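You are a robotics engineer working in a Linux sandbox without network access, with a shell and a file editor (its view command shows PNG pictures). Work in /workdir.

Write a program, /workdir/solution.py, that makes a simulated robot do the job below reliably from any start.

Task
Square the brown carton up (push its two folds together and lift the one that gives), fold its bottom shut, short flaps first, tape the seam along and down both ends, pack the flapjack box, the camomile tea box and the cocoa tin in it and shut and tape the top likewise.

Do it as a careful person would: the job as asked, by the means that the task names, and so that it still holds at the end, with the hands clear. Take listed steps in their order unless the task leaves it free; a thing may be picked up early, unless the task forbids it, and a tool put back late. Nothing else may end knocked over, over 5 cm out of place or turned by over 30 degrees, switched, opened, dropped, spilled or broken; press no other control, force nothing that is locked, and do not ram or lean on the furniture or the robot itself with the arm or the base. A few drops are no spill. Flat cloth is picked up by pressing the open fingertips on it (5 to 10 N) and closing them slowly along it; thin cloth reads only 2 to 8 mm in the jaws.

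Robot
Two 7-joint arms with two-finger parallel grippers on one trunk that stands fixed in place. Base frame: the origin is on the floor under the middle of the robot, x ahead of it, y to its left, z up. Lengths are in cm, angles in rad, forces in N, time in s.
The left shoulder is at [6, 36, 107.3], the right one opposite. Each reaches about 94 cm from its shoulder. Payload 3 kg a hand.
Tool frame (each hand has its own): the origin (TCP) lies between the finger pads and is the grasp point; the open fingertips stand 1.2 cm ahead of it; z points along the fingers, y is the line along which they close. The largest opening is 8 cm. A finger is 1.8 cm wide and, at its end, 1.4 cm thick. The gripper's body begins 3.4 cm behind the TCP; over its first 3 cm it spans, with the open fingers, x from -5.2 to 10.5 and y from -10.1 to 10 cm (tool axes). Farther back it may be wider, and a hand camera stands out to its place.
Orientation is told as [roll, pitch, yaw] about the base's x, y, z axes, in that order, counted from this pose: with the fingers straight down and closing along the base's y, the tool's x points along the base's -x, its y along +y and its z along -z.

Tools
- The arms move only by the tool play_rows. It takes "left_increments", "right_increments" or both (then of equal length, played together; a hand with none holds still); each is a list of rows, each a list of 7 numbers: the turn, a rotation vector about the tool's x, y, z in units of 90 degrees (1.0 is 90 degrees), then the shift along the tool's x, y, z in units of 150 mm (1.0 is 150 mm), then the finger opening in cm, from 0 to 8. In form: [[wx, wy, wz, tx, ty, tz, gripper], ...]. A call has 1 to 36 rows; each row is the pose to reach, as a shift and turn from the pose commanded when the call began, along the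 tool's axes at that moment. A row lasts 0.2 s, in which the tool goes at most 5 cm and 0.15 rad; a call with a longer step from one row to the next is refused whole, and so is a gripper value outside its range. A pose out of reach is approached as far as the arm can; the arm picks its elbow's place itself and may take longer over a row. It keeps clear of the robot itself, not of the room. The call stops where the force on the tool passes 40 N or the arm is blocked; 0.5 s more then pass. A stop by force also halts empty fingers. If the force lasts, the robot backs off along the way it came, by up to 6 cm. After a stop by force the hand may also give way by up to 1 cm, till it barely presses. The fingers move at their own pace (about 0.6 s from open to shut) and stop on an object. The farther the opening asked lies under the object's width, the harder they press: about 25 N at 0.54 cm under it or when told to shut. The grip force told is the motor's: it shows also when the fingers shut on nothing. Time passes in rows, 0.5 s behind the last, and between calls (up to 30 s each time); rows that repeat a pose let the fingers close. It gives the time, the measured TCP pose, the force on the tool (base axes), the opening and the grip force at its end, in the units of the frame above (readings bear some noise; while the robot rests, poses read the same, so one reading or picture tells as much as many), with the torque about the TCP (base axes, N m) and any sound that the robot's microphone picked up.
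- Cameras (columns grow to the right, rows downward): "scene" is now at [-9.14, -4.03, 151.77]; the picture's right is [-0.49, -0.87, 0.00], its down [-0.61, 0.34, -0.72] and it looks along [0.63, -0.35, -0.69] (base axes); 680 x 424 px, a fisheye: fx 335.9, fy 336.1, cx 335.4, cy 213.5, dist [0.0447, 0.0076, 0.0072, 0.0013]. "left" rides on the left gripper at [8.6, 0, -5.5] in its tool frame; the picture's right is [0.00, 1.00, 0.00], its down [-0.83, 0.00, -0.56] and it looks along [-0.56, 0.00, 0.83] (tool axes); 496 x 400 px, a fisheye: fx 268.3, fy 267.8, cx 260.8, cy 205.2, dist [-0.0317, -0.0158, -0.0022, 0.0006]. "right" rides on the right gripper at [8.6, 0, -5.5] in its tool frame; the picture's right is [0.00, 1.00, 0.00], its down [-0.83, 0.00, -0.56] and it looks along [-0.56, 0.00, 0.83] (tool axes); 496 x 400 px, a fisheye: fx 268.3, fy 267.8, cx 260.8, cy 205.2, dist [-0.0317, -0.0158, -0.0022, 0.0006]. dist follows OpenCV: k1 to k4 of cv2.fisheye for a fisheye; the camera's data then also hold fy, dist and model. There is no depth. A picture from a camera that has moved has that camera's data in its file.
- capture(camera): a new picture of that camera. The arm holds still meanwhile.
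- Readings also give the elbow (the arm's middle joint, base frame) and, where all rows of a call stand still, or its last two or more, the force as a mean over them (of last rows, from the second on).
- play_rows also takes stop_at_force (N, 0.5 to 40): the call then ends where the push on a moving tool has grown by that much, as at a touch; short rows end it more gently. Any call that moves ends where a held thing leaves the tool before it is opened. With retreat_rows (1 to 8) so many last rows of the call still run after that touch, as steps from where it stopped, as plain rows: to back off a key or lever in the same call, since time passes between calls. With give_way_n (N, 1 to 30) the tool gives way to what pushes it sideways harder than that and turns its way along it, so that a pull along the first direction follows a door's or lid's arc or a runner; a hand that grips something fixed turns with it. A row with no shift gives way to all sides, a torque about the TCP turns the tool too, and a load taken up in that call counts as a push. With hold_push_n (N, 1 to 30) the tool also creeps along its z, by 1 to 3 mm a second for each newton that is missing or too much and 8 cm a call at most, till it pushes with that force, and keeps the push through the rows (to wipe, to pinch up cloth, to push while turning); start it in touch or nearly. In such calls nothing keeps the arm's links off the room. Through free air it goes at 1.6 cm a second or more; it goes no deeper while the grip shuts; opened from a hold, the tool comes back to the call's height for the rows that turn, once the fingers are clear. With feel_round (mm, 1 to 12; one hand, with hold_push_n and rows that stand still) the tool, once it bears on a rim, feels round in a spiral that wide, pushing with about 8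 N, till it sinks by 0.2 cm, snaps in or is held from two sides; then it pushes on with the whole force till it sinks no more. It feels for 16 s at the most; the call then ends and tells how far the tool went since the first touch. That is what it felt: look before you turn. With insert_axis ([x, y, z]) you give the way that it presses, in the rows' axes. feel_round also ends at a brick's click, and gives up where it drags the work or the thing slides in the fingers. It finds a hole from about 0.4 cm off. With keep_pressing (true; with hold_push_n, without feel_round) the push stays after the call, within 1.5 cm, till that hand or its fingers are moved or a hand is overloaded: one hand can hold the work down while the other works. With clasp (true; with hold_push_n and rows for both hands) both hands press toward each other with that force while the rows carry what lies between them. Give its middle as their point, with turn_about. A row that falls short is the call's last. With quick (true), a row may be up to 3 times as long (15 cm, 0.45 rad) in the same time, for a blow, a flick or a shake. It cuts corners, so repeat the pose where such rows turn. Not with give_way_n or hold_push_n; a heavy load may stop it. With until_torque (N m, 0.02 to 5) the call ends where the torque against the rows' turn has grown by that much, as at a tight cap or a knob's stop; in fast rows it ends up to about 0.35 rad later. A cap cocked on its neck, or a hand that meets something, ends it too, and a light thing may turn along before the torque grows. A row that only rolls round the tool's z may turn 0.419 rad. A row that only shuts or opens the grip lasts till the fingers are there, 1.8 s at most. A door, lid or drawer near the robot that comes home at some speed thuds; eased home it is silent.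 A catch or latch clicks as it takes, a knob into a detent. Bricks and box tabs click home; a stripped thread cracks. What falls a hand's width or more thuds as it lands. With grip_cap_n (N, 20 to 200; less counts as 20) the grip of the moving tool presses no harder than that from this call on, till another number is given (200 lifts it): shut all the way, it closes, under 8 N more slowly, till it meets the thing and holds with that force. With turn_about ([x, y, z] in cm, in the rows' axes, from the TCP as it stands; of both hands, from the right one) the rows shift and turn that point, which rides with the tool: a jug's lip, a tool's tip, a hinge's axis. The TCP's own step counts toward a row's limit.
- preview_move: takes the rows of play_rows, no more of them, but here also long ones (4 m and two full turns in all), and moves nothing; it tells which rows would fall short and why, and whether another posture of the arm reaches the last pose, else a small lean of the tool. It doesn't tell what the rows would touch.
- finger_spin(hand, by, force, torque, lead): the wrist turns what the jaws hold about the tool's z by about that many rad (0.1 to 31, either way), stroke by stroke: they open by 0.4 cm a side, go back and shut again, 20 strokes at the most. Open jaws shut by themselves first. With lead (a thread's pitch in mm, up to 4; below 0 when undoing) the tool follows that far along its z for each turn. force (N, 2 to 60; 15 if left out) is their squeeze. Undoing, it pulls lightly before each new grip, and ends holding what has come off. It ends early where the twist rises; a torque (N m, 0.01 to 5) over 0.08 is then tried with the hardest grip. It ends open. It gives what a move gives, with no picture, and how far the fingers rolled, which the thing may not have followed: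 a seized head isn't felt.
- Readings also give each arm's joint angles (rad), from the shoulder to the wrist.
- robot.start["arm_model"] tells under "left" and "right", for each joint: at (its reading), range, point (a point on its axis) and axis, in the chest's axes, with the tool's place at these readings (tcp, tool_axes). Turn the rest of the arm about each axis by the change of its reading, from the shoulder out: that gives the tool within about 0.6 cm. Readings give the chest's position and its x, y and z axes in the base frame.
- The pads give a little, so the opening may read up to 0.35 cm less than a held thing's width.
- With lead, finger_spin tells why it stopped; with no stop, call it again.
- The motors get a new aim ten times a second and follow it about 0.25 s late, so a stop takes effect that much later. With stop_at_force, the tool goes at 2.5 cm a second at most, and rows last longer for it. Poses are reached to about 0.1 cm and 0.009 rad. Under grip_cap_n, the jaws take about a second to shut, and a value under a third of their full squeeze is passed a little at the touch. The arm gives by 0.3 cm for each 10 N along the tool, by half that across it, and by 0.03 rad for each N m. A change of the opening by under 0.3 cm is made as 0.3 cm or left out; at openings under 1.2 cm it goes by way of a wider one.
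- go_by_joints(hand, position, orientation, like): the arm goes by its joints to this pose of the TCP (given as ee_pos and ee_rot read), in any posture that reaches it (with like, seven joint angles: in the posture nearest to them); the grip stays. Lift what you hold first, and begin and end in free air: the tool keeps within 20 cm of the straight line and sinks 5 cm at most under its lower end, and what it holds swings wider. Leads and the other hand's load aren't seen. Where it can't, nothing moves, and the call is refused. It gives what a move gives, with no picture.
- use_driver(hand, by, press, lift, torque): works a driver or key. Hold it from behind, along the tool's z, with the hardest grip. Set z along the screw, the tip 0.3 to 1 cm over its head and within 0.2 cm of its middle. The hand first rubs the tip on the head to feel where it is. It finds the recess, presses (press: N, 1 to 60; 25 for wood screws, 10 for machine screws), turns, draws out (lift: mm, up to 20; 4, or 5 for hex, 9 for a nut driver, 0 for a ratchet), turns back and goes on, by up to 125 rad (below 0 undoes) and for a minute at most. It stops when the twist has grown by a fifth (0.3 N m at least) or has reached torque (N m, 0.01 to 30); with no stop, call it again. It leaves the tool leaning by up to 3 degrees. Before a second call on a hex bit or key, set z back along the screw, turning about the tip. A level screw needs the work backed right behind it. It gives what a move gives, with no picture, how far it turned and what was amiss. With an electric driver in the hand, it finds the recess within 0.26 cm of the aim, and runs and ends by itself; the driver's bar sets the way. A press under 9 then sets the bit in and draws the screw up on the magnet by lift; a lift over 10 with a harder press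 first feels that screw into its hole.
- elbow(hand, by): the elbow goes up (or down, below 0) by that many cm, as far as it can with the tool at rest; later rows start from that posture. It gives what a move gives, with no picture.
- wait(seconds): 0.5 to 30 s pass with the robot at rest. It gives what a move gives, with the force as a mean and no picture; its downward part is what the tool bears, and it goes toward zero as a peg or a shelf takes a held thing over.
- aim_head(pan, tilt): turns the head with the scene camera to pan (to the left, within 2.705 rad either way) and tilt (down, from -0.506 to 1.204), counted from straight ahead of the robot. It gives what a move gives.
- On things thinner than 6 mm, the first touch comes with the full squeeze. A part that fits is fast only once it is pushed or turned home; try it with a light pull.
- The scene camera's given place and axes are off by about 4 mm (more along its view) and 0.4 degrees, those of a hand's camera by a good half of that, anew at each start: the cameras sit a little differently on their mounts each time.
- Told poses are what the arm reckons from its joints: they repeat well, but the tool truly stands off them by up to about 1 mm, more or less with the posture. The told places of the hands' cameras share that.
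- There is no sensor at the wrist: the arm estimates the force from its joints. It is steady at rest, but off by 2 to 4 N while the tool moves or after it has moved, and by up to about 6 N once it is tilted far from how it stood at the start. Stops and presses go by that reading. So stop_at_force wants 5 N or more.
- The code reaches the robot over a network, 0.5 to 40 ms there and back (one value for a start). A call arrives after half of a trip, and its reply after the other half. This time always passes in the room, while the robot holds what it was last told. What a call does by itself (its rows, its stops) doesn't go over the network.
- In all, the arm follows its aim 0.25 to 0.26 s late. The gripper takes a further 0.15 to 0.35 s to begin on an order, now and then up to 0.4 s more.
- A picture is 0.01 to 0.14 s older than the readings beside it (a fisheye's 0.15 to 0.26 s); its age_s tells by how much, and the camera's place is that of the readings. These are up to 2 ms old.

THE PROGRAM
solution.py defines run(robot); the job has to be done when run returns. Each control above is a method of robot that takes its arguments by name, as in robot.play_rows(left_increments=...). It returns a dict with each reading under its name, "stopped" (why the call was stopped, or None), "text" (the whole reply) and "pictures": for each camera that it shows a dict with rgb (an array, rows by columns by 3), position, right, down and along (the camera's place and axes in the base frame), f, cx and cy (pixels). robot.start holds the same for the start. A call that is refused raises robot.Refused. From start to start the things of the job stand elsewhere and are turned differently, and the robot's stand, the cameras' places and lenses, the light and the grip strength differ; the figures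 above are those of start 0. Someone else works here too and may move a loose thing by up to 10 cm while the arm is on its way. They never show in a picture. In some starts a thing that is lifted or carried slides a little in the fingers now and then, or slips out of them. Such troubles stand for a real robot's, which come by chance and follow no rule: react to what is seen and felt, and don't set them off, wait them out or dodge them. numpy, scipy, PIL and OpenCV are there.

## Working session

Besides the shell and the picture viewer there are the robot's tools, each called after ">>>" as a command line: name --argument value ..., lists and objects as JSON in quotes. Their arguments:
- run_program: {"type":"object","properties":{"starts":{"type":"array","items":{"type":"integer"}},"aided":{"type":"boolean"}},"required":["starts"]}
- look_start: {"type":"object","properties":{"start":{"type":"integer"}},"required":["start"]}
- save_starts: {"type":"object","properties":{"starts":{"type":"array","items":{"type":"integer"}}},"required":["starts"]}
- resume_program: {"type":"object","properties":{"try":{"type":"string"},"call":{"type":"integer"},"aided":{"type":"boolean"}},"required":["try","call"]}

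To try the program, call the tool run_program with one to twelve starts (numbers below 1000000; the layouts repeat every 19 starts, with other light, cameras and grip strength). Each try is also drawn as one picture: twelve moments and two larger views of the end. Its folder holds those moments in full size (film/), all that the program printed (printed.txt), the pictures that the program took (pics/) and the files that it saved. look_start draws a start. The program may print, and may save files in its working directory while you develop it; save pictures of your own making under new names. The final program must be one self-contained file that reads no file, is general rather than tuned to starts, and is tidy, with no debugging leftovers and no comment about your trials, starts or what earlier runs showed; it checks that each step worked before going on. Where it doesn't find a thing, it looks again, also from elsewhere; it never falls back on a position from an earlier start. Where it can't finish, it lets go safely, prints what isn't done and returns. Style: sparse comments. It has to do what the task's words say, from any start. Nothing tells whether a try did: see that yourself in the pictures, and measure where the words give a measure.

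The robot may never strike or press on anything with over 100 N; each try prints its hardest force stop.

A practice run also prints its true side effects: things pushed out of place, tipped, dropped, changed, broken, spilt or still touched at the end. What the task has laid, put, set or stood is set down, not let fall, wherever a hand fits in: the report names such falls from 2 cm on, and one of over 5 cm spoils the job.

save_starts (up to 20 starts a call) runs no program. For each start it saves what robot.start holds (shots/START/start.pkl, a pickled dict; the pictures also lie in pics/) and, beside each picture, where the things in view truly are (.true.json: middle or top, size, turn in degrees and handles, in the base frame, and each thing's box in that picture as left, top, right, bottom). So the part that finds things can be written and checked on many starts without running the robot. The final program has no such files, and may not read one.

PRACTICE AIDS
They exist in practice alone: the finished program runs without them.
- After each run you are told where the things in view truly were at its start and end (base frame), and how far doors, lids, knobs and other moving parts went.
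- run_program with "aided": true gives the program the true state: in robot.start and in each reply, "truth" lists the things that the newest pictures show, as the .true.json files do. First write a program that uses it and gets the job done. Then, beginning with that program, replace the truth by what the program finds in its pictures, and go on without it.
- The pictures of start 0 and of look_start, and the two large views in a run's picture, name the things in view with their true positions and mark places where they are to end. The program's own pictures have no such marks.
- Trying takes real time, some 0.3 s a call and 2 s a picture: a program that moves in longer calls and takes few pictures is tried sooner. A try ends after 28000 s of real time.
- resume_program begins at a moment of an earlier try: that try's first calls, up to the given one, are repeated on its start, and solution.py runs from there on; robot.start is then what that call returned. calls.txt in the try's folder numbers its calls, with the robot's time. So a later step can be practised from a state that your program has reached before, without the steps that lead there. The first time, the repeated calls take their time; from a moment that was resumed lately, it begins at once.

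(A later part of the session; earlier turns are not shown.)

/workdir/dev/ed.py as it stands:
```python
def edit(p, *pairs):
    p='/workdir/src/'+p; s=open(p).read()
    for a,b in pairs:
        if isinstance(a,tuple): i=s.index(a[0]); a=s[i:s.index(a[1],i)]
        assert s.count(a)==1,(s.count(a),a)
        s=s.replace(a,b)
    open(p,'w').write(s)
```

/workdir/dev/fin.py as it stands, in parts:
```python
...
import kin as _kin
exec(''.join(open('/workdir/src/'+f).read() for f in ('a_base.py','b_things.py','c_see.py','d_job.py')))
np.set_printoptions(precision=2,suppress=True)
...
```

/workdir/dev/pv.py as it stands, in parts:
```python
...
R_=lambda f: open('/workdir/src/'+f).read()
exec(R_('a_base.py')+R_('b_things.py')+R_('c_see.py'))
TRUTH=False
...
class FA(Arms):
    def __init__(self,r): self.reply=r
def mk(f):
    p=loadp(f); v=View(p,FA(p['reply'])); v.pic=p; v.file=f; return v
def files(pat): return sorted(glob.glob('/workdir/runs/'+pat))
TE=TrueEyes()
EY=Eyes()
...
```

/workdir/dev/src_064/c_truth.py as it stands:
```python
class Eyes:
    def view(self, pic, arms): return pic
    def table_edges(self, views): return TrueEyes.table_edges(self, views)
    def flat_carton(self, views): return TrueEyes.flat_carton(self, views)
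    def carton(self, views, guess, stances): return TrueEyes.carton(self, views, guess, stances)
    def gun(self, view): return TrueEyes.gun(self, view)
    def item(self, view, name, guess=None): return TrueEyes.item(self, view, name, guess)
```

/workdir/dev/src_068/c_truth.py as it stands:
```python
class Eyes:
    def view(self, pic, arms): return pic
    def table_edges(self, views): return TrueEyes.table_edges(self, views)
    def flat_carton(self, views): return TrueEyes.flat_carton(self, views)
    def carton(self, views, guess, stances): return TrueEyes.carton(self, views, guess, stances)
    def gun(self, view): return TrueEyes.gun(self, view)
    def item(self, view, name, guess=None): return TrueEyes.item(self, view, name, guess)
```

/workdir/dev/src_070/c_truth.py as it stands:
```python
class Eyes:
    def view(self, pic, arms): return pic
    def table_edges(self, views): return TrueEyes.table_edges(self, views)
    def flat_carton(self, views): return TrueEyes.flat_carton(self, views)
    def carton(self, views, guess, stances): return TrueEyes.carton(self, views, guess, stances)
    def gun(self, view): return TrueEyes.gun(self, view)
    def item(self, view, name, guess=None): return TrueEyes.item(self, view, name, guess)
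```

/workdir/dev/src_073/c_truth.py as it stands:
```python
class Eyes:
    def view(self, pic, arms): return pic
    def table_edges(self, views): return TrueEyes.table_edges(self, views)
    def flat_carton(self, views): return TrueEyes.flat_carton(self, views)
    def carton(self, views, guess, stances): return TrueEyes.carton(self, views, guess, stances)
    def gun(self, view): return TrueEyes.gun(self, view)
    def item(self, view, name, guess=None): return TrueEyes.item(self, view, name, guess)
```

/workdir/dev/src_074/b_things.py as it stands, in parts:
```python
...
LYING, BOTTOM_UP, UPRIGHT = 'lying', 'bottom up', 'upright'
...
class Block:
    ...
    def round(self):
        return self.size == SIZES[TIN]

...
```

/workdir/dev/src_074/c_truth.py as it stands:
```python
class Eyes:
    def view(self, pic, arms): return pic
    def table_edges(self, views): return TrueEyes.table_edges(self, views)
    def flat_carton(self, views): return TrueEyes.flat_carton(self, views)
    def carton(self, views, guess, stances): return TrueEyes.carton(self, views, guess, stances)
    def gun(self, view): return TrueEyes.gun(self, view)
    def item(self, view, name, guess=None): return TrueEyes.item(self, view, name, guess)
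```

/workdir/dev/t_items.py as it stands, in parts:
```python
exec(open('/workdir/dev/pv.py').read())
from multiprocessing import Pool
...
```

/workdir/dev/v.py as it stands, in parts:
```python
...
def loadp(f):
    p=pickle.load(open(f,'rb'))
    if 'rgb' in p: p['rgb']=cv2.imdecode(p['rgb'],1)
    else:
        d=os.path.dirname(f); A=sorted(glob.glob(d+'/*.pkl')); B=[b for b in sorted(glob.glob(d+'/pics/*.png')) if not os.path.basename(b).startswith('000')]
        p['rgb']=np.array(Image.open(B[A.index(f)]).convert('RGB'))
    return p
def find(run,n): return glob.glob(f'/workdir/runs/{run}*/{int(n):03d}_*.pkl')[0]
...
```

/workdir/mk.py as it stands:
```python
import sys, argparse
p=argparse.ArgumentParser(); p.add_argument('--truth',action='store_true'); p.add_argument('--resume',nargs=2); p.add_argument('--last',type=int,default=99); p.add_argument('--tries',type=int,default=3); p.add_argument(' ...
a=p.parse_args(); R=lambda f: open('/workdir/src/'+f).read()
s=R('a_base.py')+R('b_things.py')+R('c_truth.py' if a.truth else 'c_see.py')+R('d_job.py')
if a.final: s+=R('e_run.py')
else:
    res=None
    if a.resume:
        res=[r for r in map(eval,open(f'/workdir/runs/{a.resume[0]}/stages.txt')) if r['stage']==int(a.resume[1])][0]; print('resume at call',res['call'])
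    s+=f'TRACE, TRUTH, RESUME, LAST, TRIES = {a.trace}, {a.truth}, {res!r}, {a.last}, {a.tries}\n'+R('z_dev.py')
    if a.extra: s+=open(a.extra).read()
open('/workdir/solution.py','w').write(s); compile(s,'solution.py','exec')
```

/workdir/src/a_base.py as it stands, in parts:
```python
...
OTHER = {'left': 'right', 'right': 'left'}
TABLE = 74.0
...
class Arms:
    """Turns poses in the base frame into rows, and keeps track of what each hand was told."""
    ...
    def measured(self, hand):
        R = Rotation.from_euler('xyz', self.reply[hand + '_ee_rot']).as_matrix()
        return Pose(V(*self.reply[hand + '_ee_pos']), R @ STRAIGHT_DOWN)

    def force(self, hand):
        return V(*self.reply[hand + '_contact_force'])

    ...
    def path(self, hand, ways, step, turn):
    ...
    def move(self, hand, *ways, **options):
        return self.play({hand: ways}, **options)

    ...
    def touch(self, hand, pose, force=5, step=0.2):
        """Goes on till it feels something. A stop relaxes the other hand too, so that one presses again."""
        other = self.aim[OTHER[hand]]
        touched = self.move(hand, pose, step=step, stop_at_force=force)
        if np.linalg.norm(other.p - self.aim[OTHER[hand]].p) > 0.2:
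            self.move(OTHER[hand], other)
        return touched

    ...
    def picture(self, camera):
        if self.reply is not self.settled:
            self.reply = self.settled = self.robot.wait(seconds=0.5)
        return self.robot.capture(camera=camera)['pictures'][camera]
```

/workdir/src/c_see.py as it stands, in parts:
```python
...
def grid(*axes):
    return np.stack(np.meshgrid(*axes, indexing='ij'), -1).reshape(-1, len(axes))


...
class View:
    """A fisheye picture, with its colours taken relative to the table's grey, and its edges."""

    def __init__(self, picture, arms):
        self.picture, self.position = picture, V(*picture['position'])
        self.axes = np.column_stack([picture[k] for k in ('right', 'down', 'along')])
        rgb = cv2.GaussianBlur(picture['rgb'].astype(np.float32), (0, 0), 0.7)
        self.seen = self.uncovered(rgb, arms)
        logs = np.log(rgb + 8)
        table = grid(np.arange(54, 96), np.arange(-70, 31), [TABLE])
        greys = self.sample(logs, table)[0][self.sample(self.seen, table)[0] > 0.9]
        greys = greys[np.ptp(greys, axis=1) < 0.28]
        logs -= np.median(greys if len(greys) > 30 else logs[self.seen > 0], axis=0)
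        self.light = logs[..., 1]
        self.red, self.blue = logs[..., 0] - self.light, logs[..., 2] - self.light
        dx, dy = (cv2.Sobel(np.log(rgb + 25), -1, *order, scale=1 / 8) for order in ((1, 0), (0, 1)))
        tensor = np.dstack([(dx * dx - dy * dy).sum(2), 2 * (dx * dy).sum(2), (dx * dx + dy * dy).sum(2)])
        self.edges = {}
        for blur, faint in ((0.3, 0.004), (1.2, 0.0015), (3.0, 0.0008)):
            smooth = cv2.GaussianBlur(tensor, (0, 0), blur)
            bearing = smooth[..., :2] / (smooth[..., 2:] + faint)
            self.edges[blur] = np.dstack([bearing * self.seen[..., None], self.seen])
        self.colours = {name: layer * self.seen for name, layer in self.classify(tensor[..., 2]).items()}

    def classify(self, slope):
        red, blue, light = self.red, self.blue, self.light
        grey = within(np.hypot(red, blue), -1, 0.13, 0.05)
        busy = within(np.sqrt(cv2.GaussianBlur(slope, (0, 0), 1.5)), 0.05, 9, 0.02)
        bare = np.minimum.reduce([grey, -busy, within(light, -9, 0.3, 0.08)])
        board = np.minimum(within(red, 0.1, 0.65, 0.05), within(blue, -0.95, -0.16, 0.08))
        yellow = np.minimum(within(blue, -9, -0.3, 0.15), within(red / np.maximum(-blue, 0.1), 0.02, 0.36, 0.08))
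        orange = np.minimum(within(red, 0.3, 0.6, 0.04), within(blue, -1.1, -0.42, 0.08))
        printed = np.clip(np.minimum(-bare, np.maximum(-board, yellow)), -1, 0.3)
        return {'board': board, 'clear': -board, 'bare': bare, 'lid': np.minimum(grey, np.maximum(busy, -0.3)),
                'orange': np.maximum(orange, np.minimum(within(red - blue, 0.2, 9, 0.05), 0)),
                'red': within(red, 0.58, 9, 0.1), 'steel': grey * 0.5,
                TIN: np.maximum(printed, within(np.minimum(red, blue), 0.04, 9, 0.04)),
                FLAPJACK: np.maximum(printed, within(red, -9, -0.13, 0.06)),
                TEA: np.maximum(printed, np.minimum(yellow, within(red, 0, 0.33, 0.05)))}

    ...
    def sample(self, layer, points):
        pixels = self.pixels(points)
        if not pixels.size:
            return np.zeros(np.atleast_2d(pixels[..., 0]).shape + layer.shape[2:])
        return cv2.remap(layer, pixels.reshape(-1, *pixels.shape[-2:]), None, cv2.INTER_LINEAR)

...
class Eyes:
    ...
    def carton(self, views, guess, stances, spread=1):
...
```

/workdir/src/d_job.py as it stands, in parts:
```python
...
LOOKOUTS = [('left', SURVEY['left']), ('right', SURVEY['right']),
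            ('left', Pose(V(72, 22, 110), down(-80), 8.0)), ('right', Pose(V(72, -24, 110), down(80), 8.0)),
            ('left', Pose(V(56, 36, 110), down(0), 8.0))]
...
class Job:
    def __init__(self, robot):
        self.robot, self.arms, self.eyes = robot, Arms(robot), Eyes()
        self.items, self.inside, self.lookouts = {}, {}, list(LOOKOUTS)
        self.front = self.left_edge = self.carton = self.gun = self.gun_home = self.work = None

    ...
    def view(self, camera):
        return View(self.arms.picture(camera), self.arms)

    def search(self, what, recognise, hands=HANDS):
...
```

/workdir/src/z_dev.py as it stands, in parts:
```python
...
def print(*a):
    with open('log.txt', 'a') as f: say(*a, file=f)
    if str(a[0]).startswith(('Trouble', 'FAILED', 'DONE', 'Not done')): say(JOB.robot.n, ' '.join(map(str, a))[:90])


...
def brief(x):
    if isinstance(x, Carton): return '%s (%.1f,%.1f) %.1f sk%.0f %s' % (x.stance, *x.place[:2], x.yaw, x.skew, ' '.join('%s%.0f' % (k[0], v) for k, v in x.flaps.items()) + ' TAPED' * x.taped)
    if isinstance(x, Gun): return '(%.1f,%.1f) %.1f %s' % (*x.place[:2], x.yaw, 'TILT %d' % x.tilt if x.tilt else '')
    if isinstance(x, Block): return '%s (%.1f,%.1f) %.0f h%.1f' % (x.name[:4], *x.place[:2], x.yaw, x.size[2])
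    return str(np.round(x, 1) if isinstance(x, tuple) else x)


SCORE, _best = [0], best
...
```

```bash
cd /workdir && cat > /tmp/e.py <<'EOF'
exec(open('dev/ed.py').read())
edit('c_see.py',
('''    def __init__(self, picture, arms):
        self.picture, self.position''','''    def __init__(self, picture, arms, tint=None):
        self.picture, self.position'''),
(('''        table = grid(np.arange(54, 96)''','''        self.light = logs'''),'''        self.tint, level = self.table_grey(logs, tint)
        logs -= self.tint + level
'''),
('''    def classify(self, slope):''','''    def table_grey(self, logs, tint):
        """The table's tint and brightness; a camera's first picture, mostly bare table, gives the tint."""
        table = grid(np.arange(54, 96), np.arange(-70, 31), [TABLE])
        colours = self.sample(logs, table)[0][self.sample(self.seen, table)[0] > 0.9]
        tints = colours - colours[:, 1:2]
        if tint is None:
            tint = tints[::20][(np.abs(tints[:, None] - tints[::20]).max(2) < 0.04).sum(0).argmax()]
        alike = np.abs(tints - tint).max(1) < 0.1
        if alike.sum() < 30:
            return tint, np.median(logs[self.seen > 0, 1])
        return np.median(tints[alike], axis=0), np.median(colours[alike, 1])

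    def classify(self, slope):'''))
edit('d_job.py',
('''        self.items, self.inside, self.lookouts = {}, {}, list(LOOKOUTS)''','''        self.items, self.inside, self.tints, self.lookouts = {}, {}, {}, list(LOOKOUTS)'''),
('''        return View(self.arms.picture(camera), self.arms)
''','''        view = View(self.arms.picture(camera), self.arms, self.tints.get(camera))
        self.tints.setdefault(camera, view.tint)
        return view
'''))
s=open('dev/pv.py').read()
s=s.replace('''    p=loadp(f); v=View(p,FA(p['reply']))''','''    p=loadp(f); key=(os.path.dirname(f),p['camera'])
    if key not in TINTS:
        q=loadp(sorted(glob.glob(key[0]+'/*_'+key[1]+'.pkl'))[0]); TINTS[key]=View(q,FA(q['reply'])).tint
    v=View(p,FA(p['reply']),TINTS[key])''').replace('def mk(f):','TINTS={}\ndef mk(f):')
open('dev/pv.py','w').write(s)
EOF
python /tmp/e.py && cat > /tmp/t3.py <<'EOF'
exec(open('dev/pv.py').read())
for a,b,st in ((80,81,[LYING,BOTTOM_UP]),(118,119,[LYING,BOTTOM_UP]),(167,168,[BOTTOM_UP])):
    vs=[mk(find('085_start76',n)) for n in (a,b)]
    g=eval(vs[0].pic['guess'],{**globals(),'array':np.array})
    c=EY.carton(vs,g,st); print(a,'%.2f'%SCORE[0],brief(c),'|',brief(TE.carton(vs,g,st)))
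EOF
python /tmp/t3.py; for s in 68 71 74; do echo "#### $s"; grep -n -B4 -A5 "STOP\|Trouble" runs/085_start$s/log.txt | cut -c1-230 | grep -v "^[0-9]*-    [0-9-]" | head -60; done
```

```text
80 1.08 lying (67.4,-8.6) -88.8 sk86  | lying (67.6,-8.8) -88.0 sk86 
118 1.21 bottom up (66.1,-9.3) -90.0 sk82 r-2 l-2 f54 n4 | bottom up (66.2,-9.6) -90.0 sk85 r0 l-2 n0 f52
167 1.21 bottom up (66.2,-9.3) -90.2 sk83 r0 l-2 f54 n8 | bottom up (66.2,-9.6) -90.0 sk85 r0 l-2 n0 f52
#### 68
18-== 2 square the carton up 39
19-  42 flat_carton 1.17 lying (71.7,-21.3) -86.7 sk2   | true lying (71.4,-21.0) -87.0 sk2  
20-  49 flat_carton 1.18 lying (64.5,-10.5) -87.3 sk2   | true lying (64.6,-10.2) -87.0 sk2  
21-  56 flat_carton 1.20 lying (65.9,-10.1) -93.6 sk2   | true lying (66.1,-9.9) -94.0 sk2  
22:  STOP 59 stopped in row 3 (left hand): the force on the tool passed its limit at 40 N (the readings are from after the 
23:  at 59 Trouble ['attempt:1690', 'square_up:1136', 'push_folds:1072', 'both:210', 'play:188', 'require:25'] [-0.8  0.5  1.3] [0.4 0.8 0.7] 3.89 4.0 [66.7  2.8 75.5] [ 64.3 -37.9  75.8]
24:Trouble: stopped in row 3 (left hand): the force on the tool passed its limit at 40 N (the readings are from after the stop); the commanded pose is now the measured one
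25-  67 carton 1.03 lying (66.0,-10.1) -94.0 sk5   | true lying (66.1,-9.9) -94.0 sk2  5s
26-  92 carton 1.16 lying (67.3,-8.8) -88.3 sk87   | true lying (67.3,-8.8) -88.0 sk87  6s
27-    grip right 0.32 24.0
28-  105 carton 1.23 bottom up (66.3,-9.7) -89.6 sk86 r0 l-3 f57 n9  | true bottom up (66.2,-9.8) -90.0 sk86 r0 l-1 n0 f59 6s
29-== 3 shut and tape the bottom 105
--
65:  STOP 232 stopped in row 9 (right hand): the held thing left the tool; the commanded pose is now the measured one
66:  at 232 Trouble ['attempt:1690', '<lambda>:1699', 'seal:1525', 'lay_gun_down:1412', 'mv:1836', 'move:207', 'play:186', 'check_holds:204'] [-0.9 -0.5  2.3] [1.8 1.  0.5] 4.0 0.0 [ 66.8   7.1 102.2] [ 66.2 -44.2  82.5]
67:Trouble: a thing slipped out of the right hand
68-  239 gun 1.18 (65.3,-41.4) -110.2   | true None 
69-  244 gun 0.98 (65.1,-41.3) -110.1   | true (65.3,-40.8) -111.0  
70-    grip right 2.2 23.7
71-  255 gun 0.96 (65.9,-44.6) -98.8   | true (66.4,-43.5) -100.0  
72-  260 carton 1.15 bottom up (63.8,-3.1) -36.3 sk90 r90 l90 f90 n90 TAPED  | true bottom up (63.6,-2.9) -34.0 sk88 r90 l90 n90 f90 5s
--
86-  308 packed 0.60 coco (56.6,1.9) 0 h5.6  
87-  312 carton 1.10 upright (62.2,-3.2) -29.1 sk89 r-54 l-56 f0 n0  | true upright (62.1,-3.0) -29.0 sk88 r-57 l-58 n-0 f0 3s
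88-  316 item 0.91 camo (68.9,33.0) 90 h4.8  | true camo (68.9,33.1) -90 h4.8 
89-    grip left 0.0 0.1
90:  at 319 Trouble ['pack:1637', 'put_in:1596', 'take:939', 'gr:1851', 'grip:254', 'require:25'] [-1.1  1.3 -0.3] [0.5 0.7 0.1] 0.0 8.0 [68.9 34.3 78.5] [ 55.9 -41.9 107.9]
91:Trouble: the left hand missed its hold
92-  326 packed -1.00 None  
93-  329 item -1.00 None  | true camo (66.8,23.6) -90 h4.8 
94-  332 item 1.19 camo (66.6,23.5) 90 h4.8  | true camo (66.8,23.6) -90 h4.8 
95-  336 carton 1.12 upright (62.2,-3.2) -28.7 sk89 r-54 l-56 f0 n0  | true upright (62.1,-3.0) -29.0 sk88 r-57 l-58 n-0 f0 3s
96-  340 item 0.93 camo (66.7,23.5) 90 h4.8  | true camo (66.8,23.6) -90 h4.8 
#### 71
17-    set down -0.12 off 6 [-0.9  0.1  1.4]
18-== 2 square the carton up 38
19-  41 flat_carton 1.34 lying (58.3,-23.9) -90.8 sk2   | true lying (58.9,-23.8) -91.0 sk2  
20-  48 flat_carton 1.32 lying (65.9,-10.2) -93.6 sk2   | true lying (66.6,-10.1) -94.0 sk2  
21:  STOP 60 stopped in row 2 (left hand): the force on the tool passed its limit at 40 N (the readings are from after the 
22:  at 60 Trouble ['attempt:1690', 'square_up:1136', 'push_folds:1075', 'both:210', 'play:188', 'require:25'] [-1.1  3.9 -1.9] [ 0.1 -1.1  3.9] 4.0 3.98 [66.7  2.7 76.7] [ 65.2 -22.4  90.3]
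23:Trouble: stopped in row 2 (left hand): the force on the tool passed its limit at 40 N (the readings are from after the stop); the commanded pose is now the measured one
24-  70 carton 1.26 lying (66.6,-7.4) -92.9 sk35   | true lying (66.8,-7.2) -93.0 sk37  5s
25:  STOP 78 stopped in row 2 (left hand): the force on the tool passed its limit at 40 N (the readings are from after the 
26:  at 78 Trouble ['attempt:1690', 'square_up:1136', 'push_folds:1075', 'both:210', 'play:188', 'require:25'] [-2.4  3.2 -1.6] [ 1.4 -0.7  4.9] 4.02 3.97 [67.4  5.3 76.7] [ 66.2 -20.1  90.2]
27:Trouble: stopped in row 2 (left hand): the force on the tool passed its limit at 40 N (the readings are from after the stop); the commanded pose is now the measured one
28-  88 carton 1.26 lying (66.7,-4.7) -92.7 sk36   | true lying (66.8,-4.5) -93.0 sk39  5s
29-  108 carton 1.10 lying (68.4,-2.6) -86.6 sk85   | true lying (68.4,-2.8) -86.0 sk86  5s
30-    grip right 0.32 23.8
31-  121 carton 1.30 bottom up (66.2,-9.9) -89.2 sk84 r0 l-2 f54 n-2  | true bottom up (66.1,-9.9) -90.0 sk85 r0 l-2 n0 f50 5s
32-== 3 shut and tape the bottom 121
--
82-  302 packed 0.64 coco (56.3,1.4) 0 h5.6  
83-  307 carton 1.25 upright (62.1,-3.2) -27.5 sk88 r-60 l-58 f2 n2  | true upright (62.1,-3.0) -28.0 sk87 r-57 l-57 n-0 f0 4s
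84-  311 item 0.90 camo (66.5,32.8) 99 h4.8  | true camo (66.5,32.5) -80 h4.8 
85-    grip left 5.06 18.8
86:  STOP 315 stopped in row 6 (left hand): the held thing left the tool; the commanded pose is now the measured one
87:  at 315 Trouble ['pack:1637', 'put_in:1606', 'play:186', 'check_holds:204'] [-0.5  1.  -0.4] [0.5 1.1 2.4] 1.86 8.0 [72.6 21.9 88.2] [ 55.9 -42.  108. ]
88:Trouble: a thing slipped out of the left hand
89-  322 packed -1.00 None  
90-  325 item -1.00 None  | true camo (69.6,25.6) -95 h4.8 
91-  328 item 1.13 camo (69.4,26.0) 85 h4.8  | true camo (69.6,25.6) -95 h4.8 
92-  332 carton 1.29 upright (62.1,-3.0) -28.0 sk87 r-58 l-57 f2 n2  | true upright (62.1,-3.0) -28.0 sk87 r-57 l-57 n-0 f0 4s
93-  336 item 0.87 camo (69.5,25.3) 85 h4.8  | true camo (69.6,25.6) -95 h4.8 
#### 74
19-  42 flat_carton 1.30 lying (76.0,-20.8) -131.2 sk2   | true lying (76.5,-20.9) -132.0 sk2  
20-  49 flat_carton 1.30 lying (70.5,-11.6) -137.6 sk2   | true lying (70.9,-11.6) -138.0 sk2  
21-  56 flat_carton 1.29 lying (69.5,-8.6) -138.0 sk2   | true lying (69.9,-8.7) -138.0 sk2  
22-  63 flat_carton 1.33 lying (66.0,-9.9) -94.2 sk2   | true lying (66.4,-9.8) -95.0 sk2  
23:  at 78 Trouble ['attempt:1690', 'square_up:1137', 'fold_first_flap:1084', 'require:25'] [-0.6  1.6  1.5] [ 1.2 -0.1 -1.2] 6.04 4.02 [66.5 -2.9 90. ] [ 65.1 -21.9  89.3]
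24:Trouble: the carton did not open
25-  87 carton 1.07 lying (66.5,-11.5) -94.2 sk5   | true lying (66.3,-11.0) -94.0 sk2  5s
26-  112 carton 1.10 lying (67.7,-10.6) -87.7 sk86   | true lying (67.4,-10.4) -89.0 sk86  5s
27-    grip right 0.31 35.9
28-  126 carton 1.11 bottom up (67.3,-9.7) -90.0 sk87 r0 l3 f58 n4  | true bottom up (66.8,-9.4) -91.0 sk86 r0 l-2 n0 f57 5s
29-== 3 shut and tape the bottom 126
--
78-    grip left 5.34 18.2
79-  307 packed 0.60 coco (56.2,0.5) 0 h5.6  
80-  311 carton 1.13 upright (62.2,-3.8) -28.0 sk87 r-54 l-60 f-2 n6  | true upright (62.3,-3.5) -28.0 sk87 r-57 l-58 n0 f0 3s
81-  315 item 1.03 camo (75.3,33.0) 89 h4.8  | true camo (75.0,33.3) 89 h4.8 
82:  at 317 Trouble ['pack:1637', 'put_in:1596', 'take:938', 'approach:222', 'require:25'] [-1.3  1.2  2.9] [-1.  -2.4  0.4] 8.0 8.0 [75.3 34.3 80.2] [ 56. -42. 108.]
83:Trouble: something is in the way of the left hand
84-  324 packed -1.00 None  
85-  327 item -1.00 None  | true camo (68.9,33.6) 89 h4.8 
86-  330 item 0.74 camo (69.4,33.1) 90 h4.8  | true camo (68.9,33.6) 89 h4.8 
87-  334 carton 1.14 upright (62.2,-3.7) -27.8 sk87 r-56 l-58 f-2 n6  | true upright (62.3,-3.5) -28.0 sk87 r-57 l-58 n0 f0 3s
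88-  338 item 0.94 camo (69.3,33.2) 90 h4.8  | true camo (68.9,33.6) 89 h4.8 
--
105-  433 gun 1.02 (66.4,-43.9) -99.4   | true (66.6,-43.4) -100.0  
106-    grip right 2.18 36.0
107-  440 gun_sits_well 1.02 True  
109:  STOP 444 stopped in row 1 (left hand): the force on the tool passed its limit at 40 N (the readings are from after the 
110:  at 444 Trouble ['attempt:1690', '<lambda>:1702', 'seal:1524', 'run_tape:1465', 'feel:1455', 'touch:217', 'mv:1836', 'move:207'] [-0.6  1.8  6.4] [-0.2 -1.8 -3.7] 2.5 2.18 [55.6 -0.4 87.2] [ 87.4 -19.2  85.4]
111:Trouble: stopped in row 1 (left hand): the force on the tool passed its limit at 40 N (the readings are from after the stop); the commanded pose is now the measured one
112-  460 carton 1.08 upright (61.7,-3.2) -31.2 sk87 r48 l46 f92 n90  | true upright (61.7,-2.9) -31.0 sk88 r44 l44 n88 f88 3s
113-  477 carton 1.18 upright (61.7,-3.0) -34.5 sk88 r93 l93 f92 n93  | true upright (62.0,-2.6) -35.0 sk88 r90 l90 n90 f90 
114-  482 gun 1.03 (66.3,-44.1) -99.6   | true (66.5,-43.6) -100.0  
115-    grip right 2.18 36.1
116-  489 gun_sits_well 1.03 True  
```

```bash
cd /workdir && sed -n '1068,1076p' solution.py; head -3 runs/085_start68/calls.txt; sed -n '57,62p' runs/085_start68/calls.txt | cut -c1-400; ls runs/085_start68 | grep -v pkl; grep -l "push_folds\|fold_first_flap" runs/0[6-8]*/log.txt | while read f; do echo $f $(grep "push_folds\|fold_first_flap" $f | sed 's/.*square_up:[0-9]*., //' | cut -c1-130); done
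```

```text
        left, right = squeezing(first, 2.2)
        self.go(94, left=left + Z * 2, right=right + Z * 2)
        A.both([left], [right], step=0.5)
        self.carton = replace(tube, skew=30)
        A.both(*zip(squeezing(first)), step=0.3)
        require(A.force('left') @ a - A.force('right') @ a < -8 or first > 8, 'the fingers missed the folds')
        for angle in SQUARING[SQUARING[:, 0] > first, 0]:
            A.both(*zip(squeezing(angle)), step=1.0, turn=0.06)
        A.move('left', A.aim['left'] - a * 3 + Z * 5)
1 1.3 s aim_head
2 3.0 s play_rows
3 4.1 s wait
57 102.1 s play_rows
58 103.6 s play_rows
59 104.8 s play_rows
60 104.8 s capture
61 106.0 s play_rows
62 107.3 s play_rows
calls.txt
film
film.png
log.txt
pics
printed.txt
solution.py
stages.txt
runs/070_start26/log.txt 'fold_first_flap:1063', 'require:25'] [-2.1 -1. 0.8] [-0.2 0.2 1. ] 5.97 4.0 [66.4 -2.6 90. ] [ 65. -21.6 89.3] 'fold_first_flap:1063', 'require:25'] [-3. -0.4 0.8] [ 0.2 0.2 -0.4] 5.97 4.0 [66.4 -4.1 90. ] [ 65.2 -23.1 89.3]
runs/076_start50/log.txt 'fold_first_flap:1075', 'require:25'] [1. 0. 1.7] [-1.6 -0.3 0.5] 5.98 4.0 [66.4 -3.2 90. ] [ 65.4 -22.1 89.3]
runs/076_start52/log.txt 'push_folds:1066', 'both:210', 'play:188', 'require:25'] [2.3 1.5 3.6] [-1.7 -1.8 -1.4] 3.95 4.0 [66.7 2.5 76.7] [ 65.3 -22.6 90 'fold_first_flap:1075', 'require:25'] [ 2. -0.4 2.8] [-1.9 1.6 -1.1] 5.94 4.0 [66.8 -0.7 90. ] [ 65.5 -19.6 89.3]
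runs/085_start68/log.txt 'push_folds:1072', 'both:210', 'play:188', 'require:25'] [-0.8 0.5 1.3] [0.4 0.8 0.7] 3.89 4.0 [66.7 2.8 75.5] [ 64.3 -37.9 75
runs/085_start71/log.txt 'push_folds:1075', 'both:210', 'play:188', 'require:25'] [-1.1 3.9 -1.9] [ 0.1 -1.1 3.9] 4.0 3.98 [66.7 2.7 76.7] [ 65.2 -22.4 'push_folds:1075', 'both:210', 'play:188', 'require:25'] [-2.4 3.2 -1.6] [ 1.4 -0.7 4.9] 4.02 3.97 [67.4 5.3 76.7] [ 66.2 -20.1
runs/085_start74/log.txt 'fold_first_flap:1084', 'require:25'] [-0.6 1.6 1.5] [ 1.2 -0.1 -1.2] 6.04 4.02 [66.5 -2.9 90. ] [ 65.1 -21.9 89.3]
```

```bash
cd /workdir && python dev/v.py 3 1.0 085_start68:60 085_start71:61 79 085_start74:79 445 085_start71:69
```

```text
(no output)
```

View /tmp/a.png

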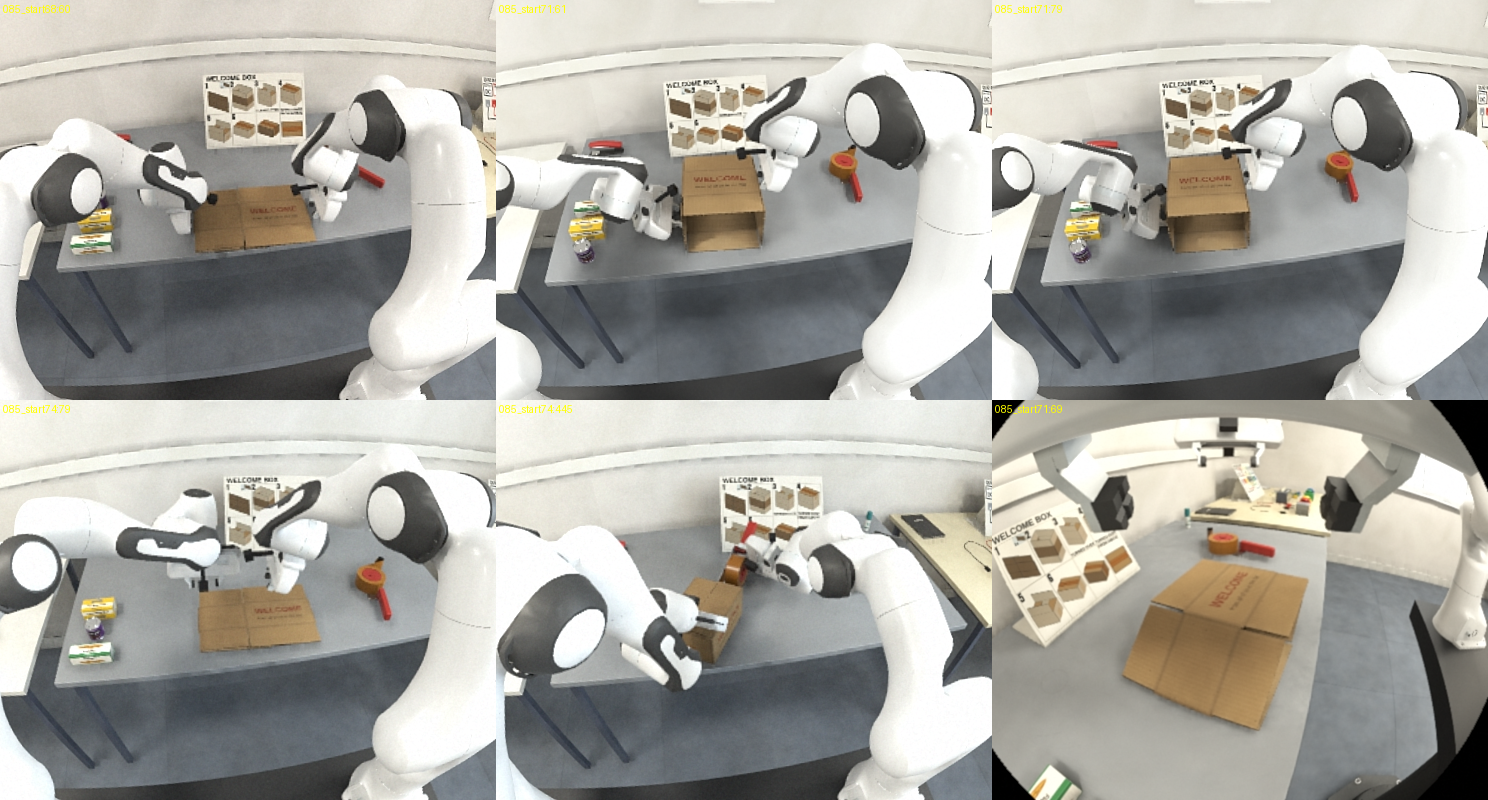

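```bash
cd /workdir && sed -n 100,111p runs/085_start74/log.txt | cut -c1-200; cat > dev/x_sq.py <<'EOF'

_both = Arms.both
def both(A, left, right, **k):
    f = sys._getframe(1)
    try: return _both(A, left, right, **k)
    finally:
        if f.f_code.co_name == 'push_folds':
            with np.printoptions(precision=2):
                print('    sq', f.f_locals.get('angle', 0), *[(h[0], A.force(h).round(0), (A.measured(h).p - w[-1].p)[1:]) for h, w in (('left', left), ('right', right))])
Arms.both = both
EOF
python mk.py --resume 085_start74 2 --last 2 --extra dev/x_sq.py; grep -h "'stage': 2" runs/085_start{68,71,74}/stages.txt | cut -c1-40; grep -h "L[0-9]* *$" runs/085_start*/log.txt | grep "14.0,-" | sed 's/.* L//' | sort -n | tr '\n' ' '
```

```text
== 8 shut and tape the top 382
  386 carton 1.02 upright (62.2,-3.6) -28.0 sk86 r-10 l-6 f2 n6  | true upright (62.3,-3.5) -28.0 sk87 r-9 l-6 n0 f0 4s
  396 carton 1.08 upright (62.3,-3.6) -27.5 sk87 r-6 l-4 f52 n6  | true upright (62.4,-3.4) -28.0 sk87 r-9 l-6 n0 f56 3s
  406 carton 1.05 upright (62.4,-3.8) -27.0 sk87 r-6 l-6 f54 n60  | true upright (62.5,-3.6) -28.0 sk87 r-9 l-6 n57 f56 3s
  428 carton 1.15 upright (61.8,-3.4) -31.8 sk87 r93 l92 f92 n87  | true upright (62.0,-3.1) -31.0 sk88 r90 l90 n90 f90 
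  433 gun 1.02 (66.4,-43.9) -99.4   | true (66.6,-43.4) -100.0  
    grip right 2.18 36.0
  440 gun_sits_well 1.02 True  
    14.0,-4.5,-65 d-0.07,-0.12 F-1,-4 T0.14 w2.18 L19 
  STOP 444 stopped in row 1 (left hand): the force on the tool passed its limit at 40 N (the readings are from after the 
  at 444 Trouble ['attempt:1690', '<lambda>:1702', 'seal:1524', 'run_tape:1465', 'feel:1455', 'touch:217', 'mv:1836', 'move:207'] [-0.6  1.8  6.4] [-0.2 -1.8 -3.7] 2.5 2.18 [55.6 -0.4 87.2] [ 87.4 -19
Trouble: stopped in row 1 (left hand): the force on the tool passed its limit at 40 N (the readings are from after the stop); the commanded pose is now the measured one
resume at call 39
{'stage': 2, 'call': 39, 'state': "{'ite
{'stage': 2, 'call': 38, 'state': "{'ite
{'stage': 2, 'call': 39, 'state': "{'ite
14  16  17  18  18  19  19  19  19  21  21  21  21  21  21  22  22  22  22  22  22  22  23  23  23  
```

```bash
cd /workdir && cat > /tmp/e.py <<'EOF'
exec(open('dev/ed.py').read())
edit('a_base.py',('''            self.move(OTHER[hand], other)
''','''            self.move(OTHER[hand], other, step=0.3)
'''))
EOF
python /tmp/e.py; python mk.py --last 2 --extra dev/x_sq.py
```

```text
(no output)
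```

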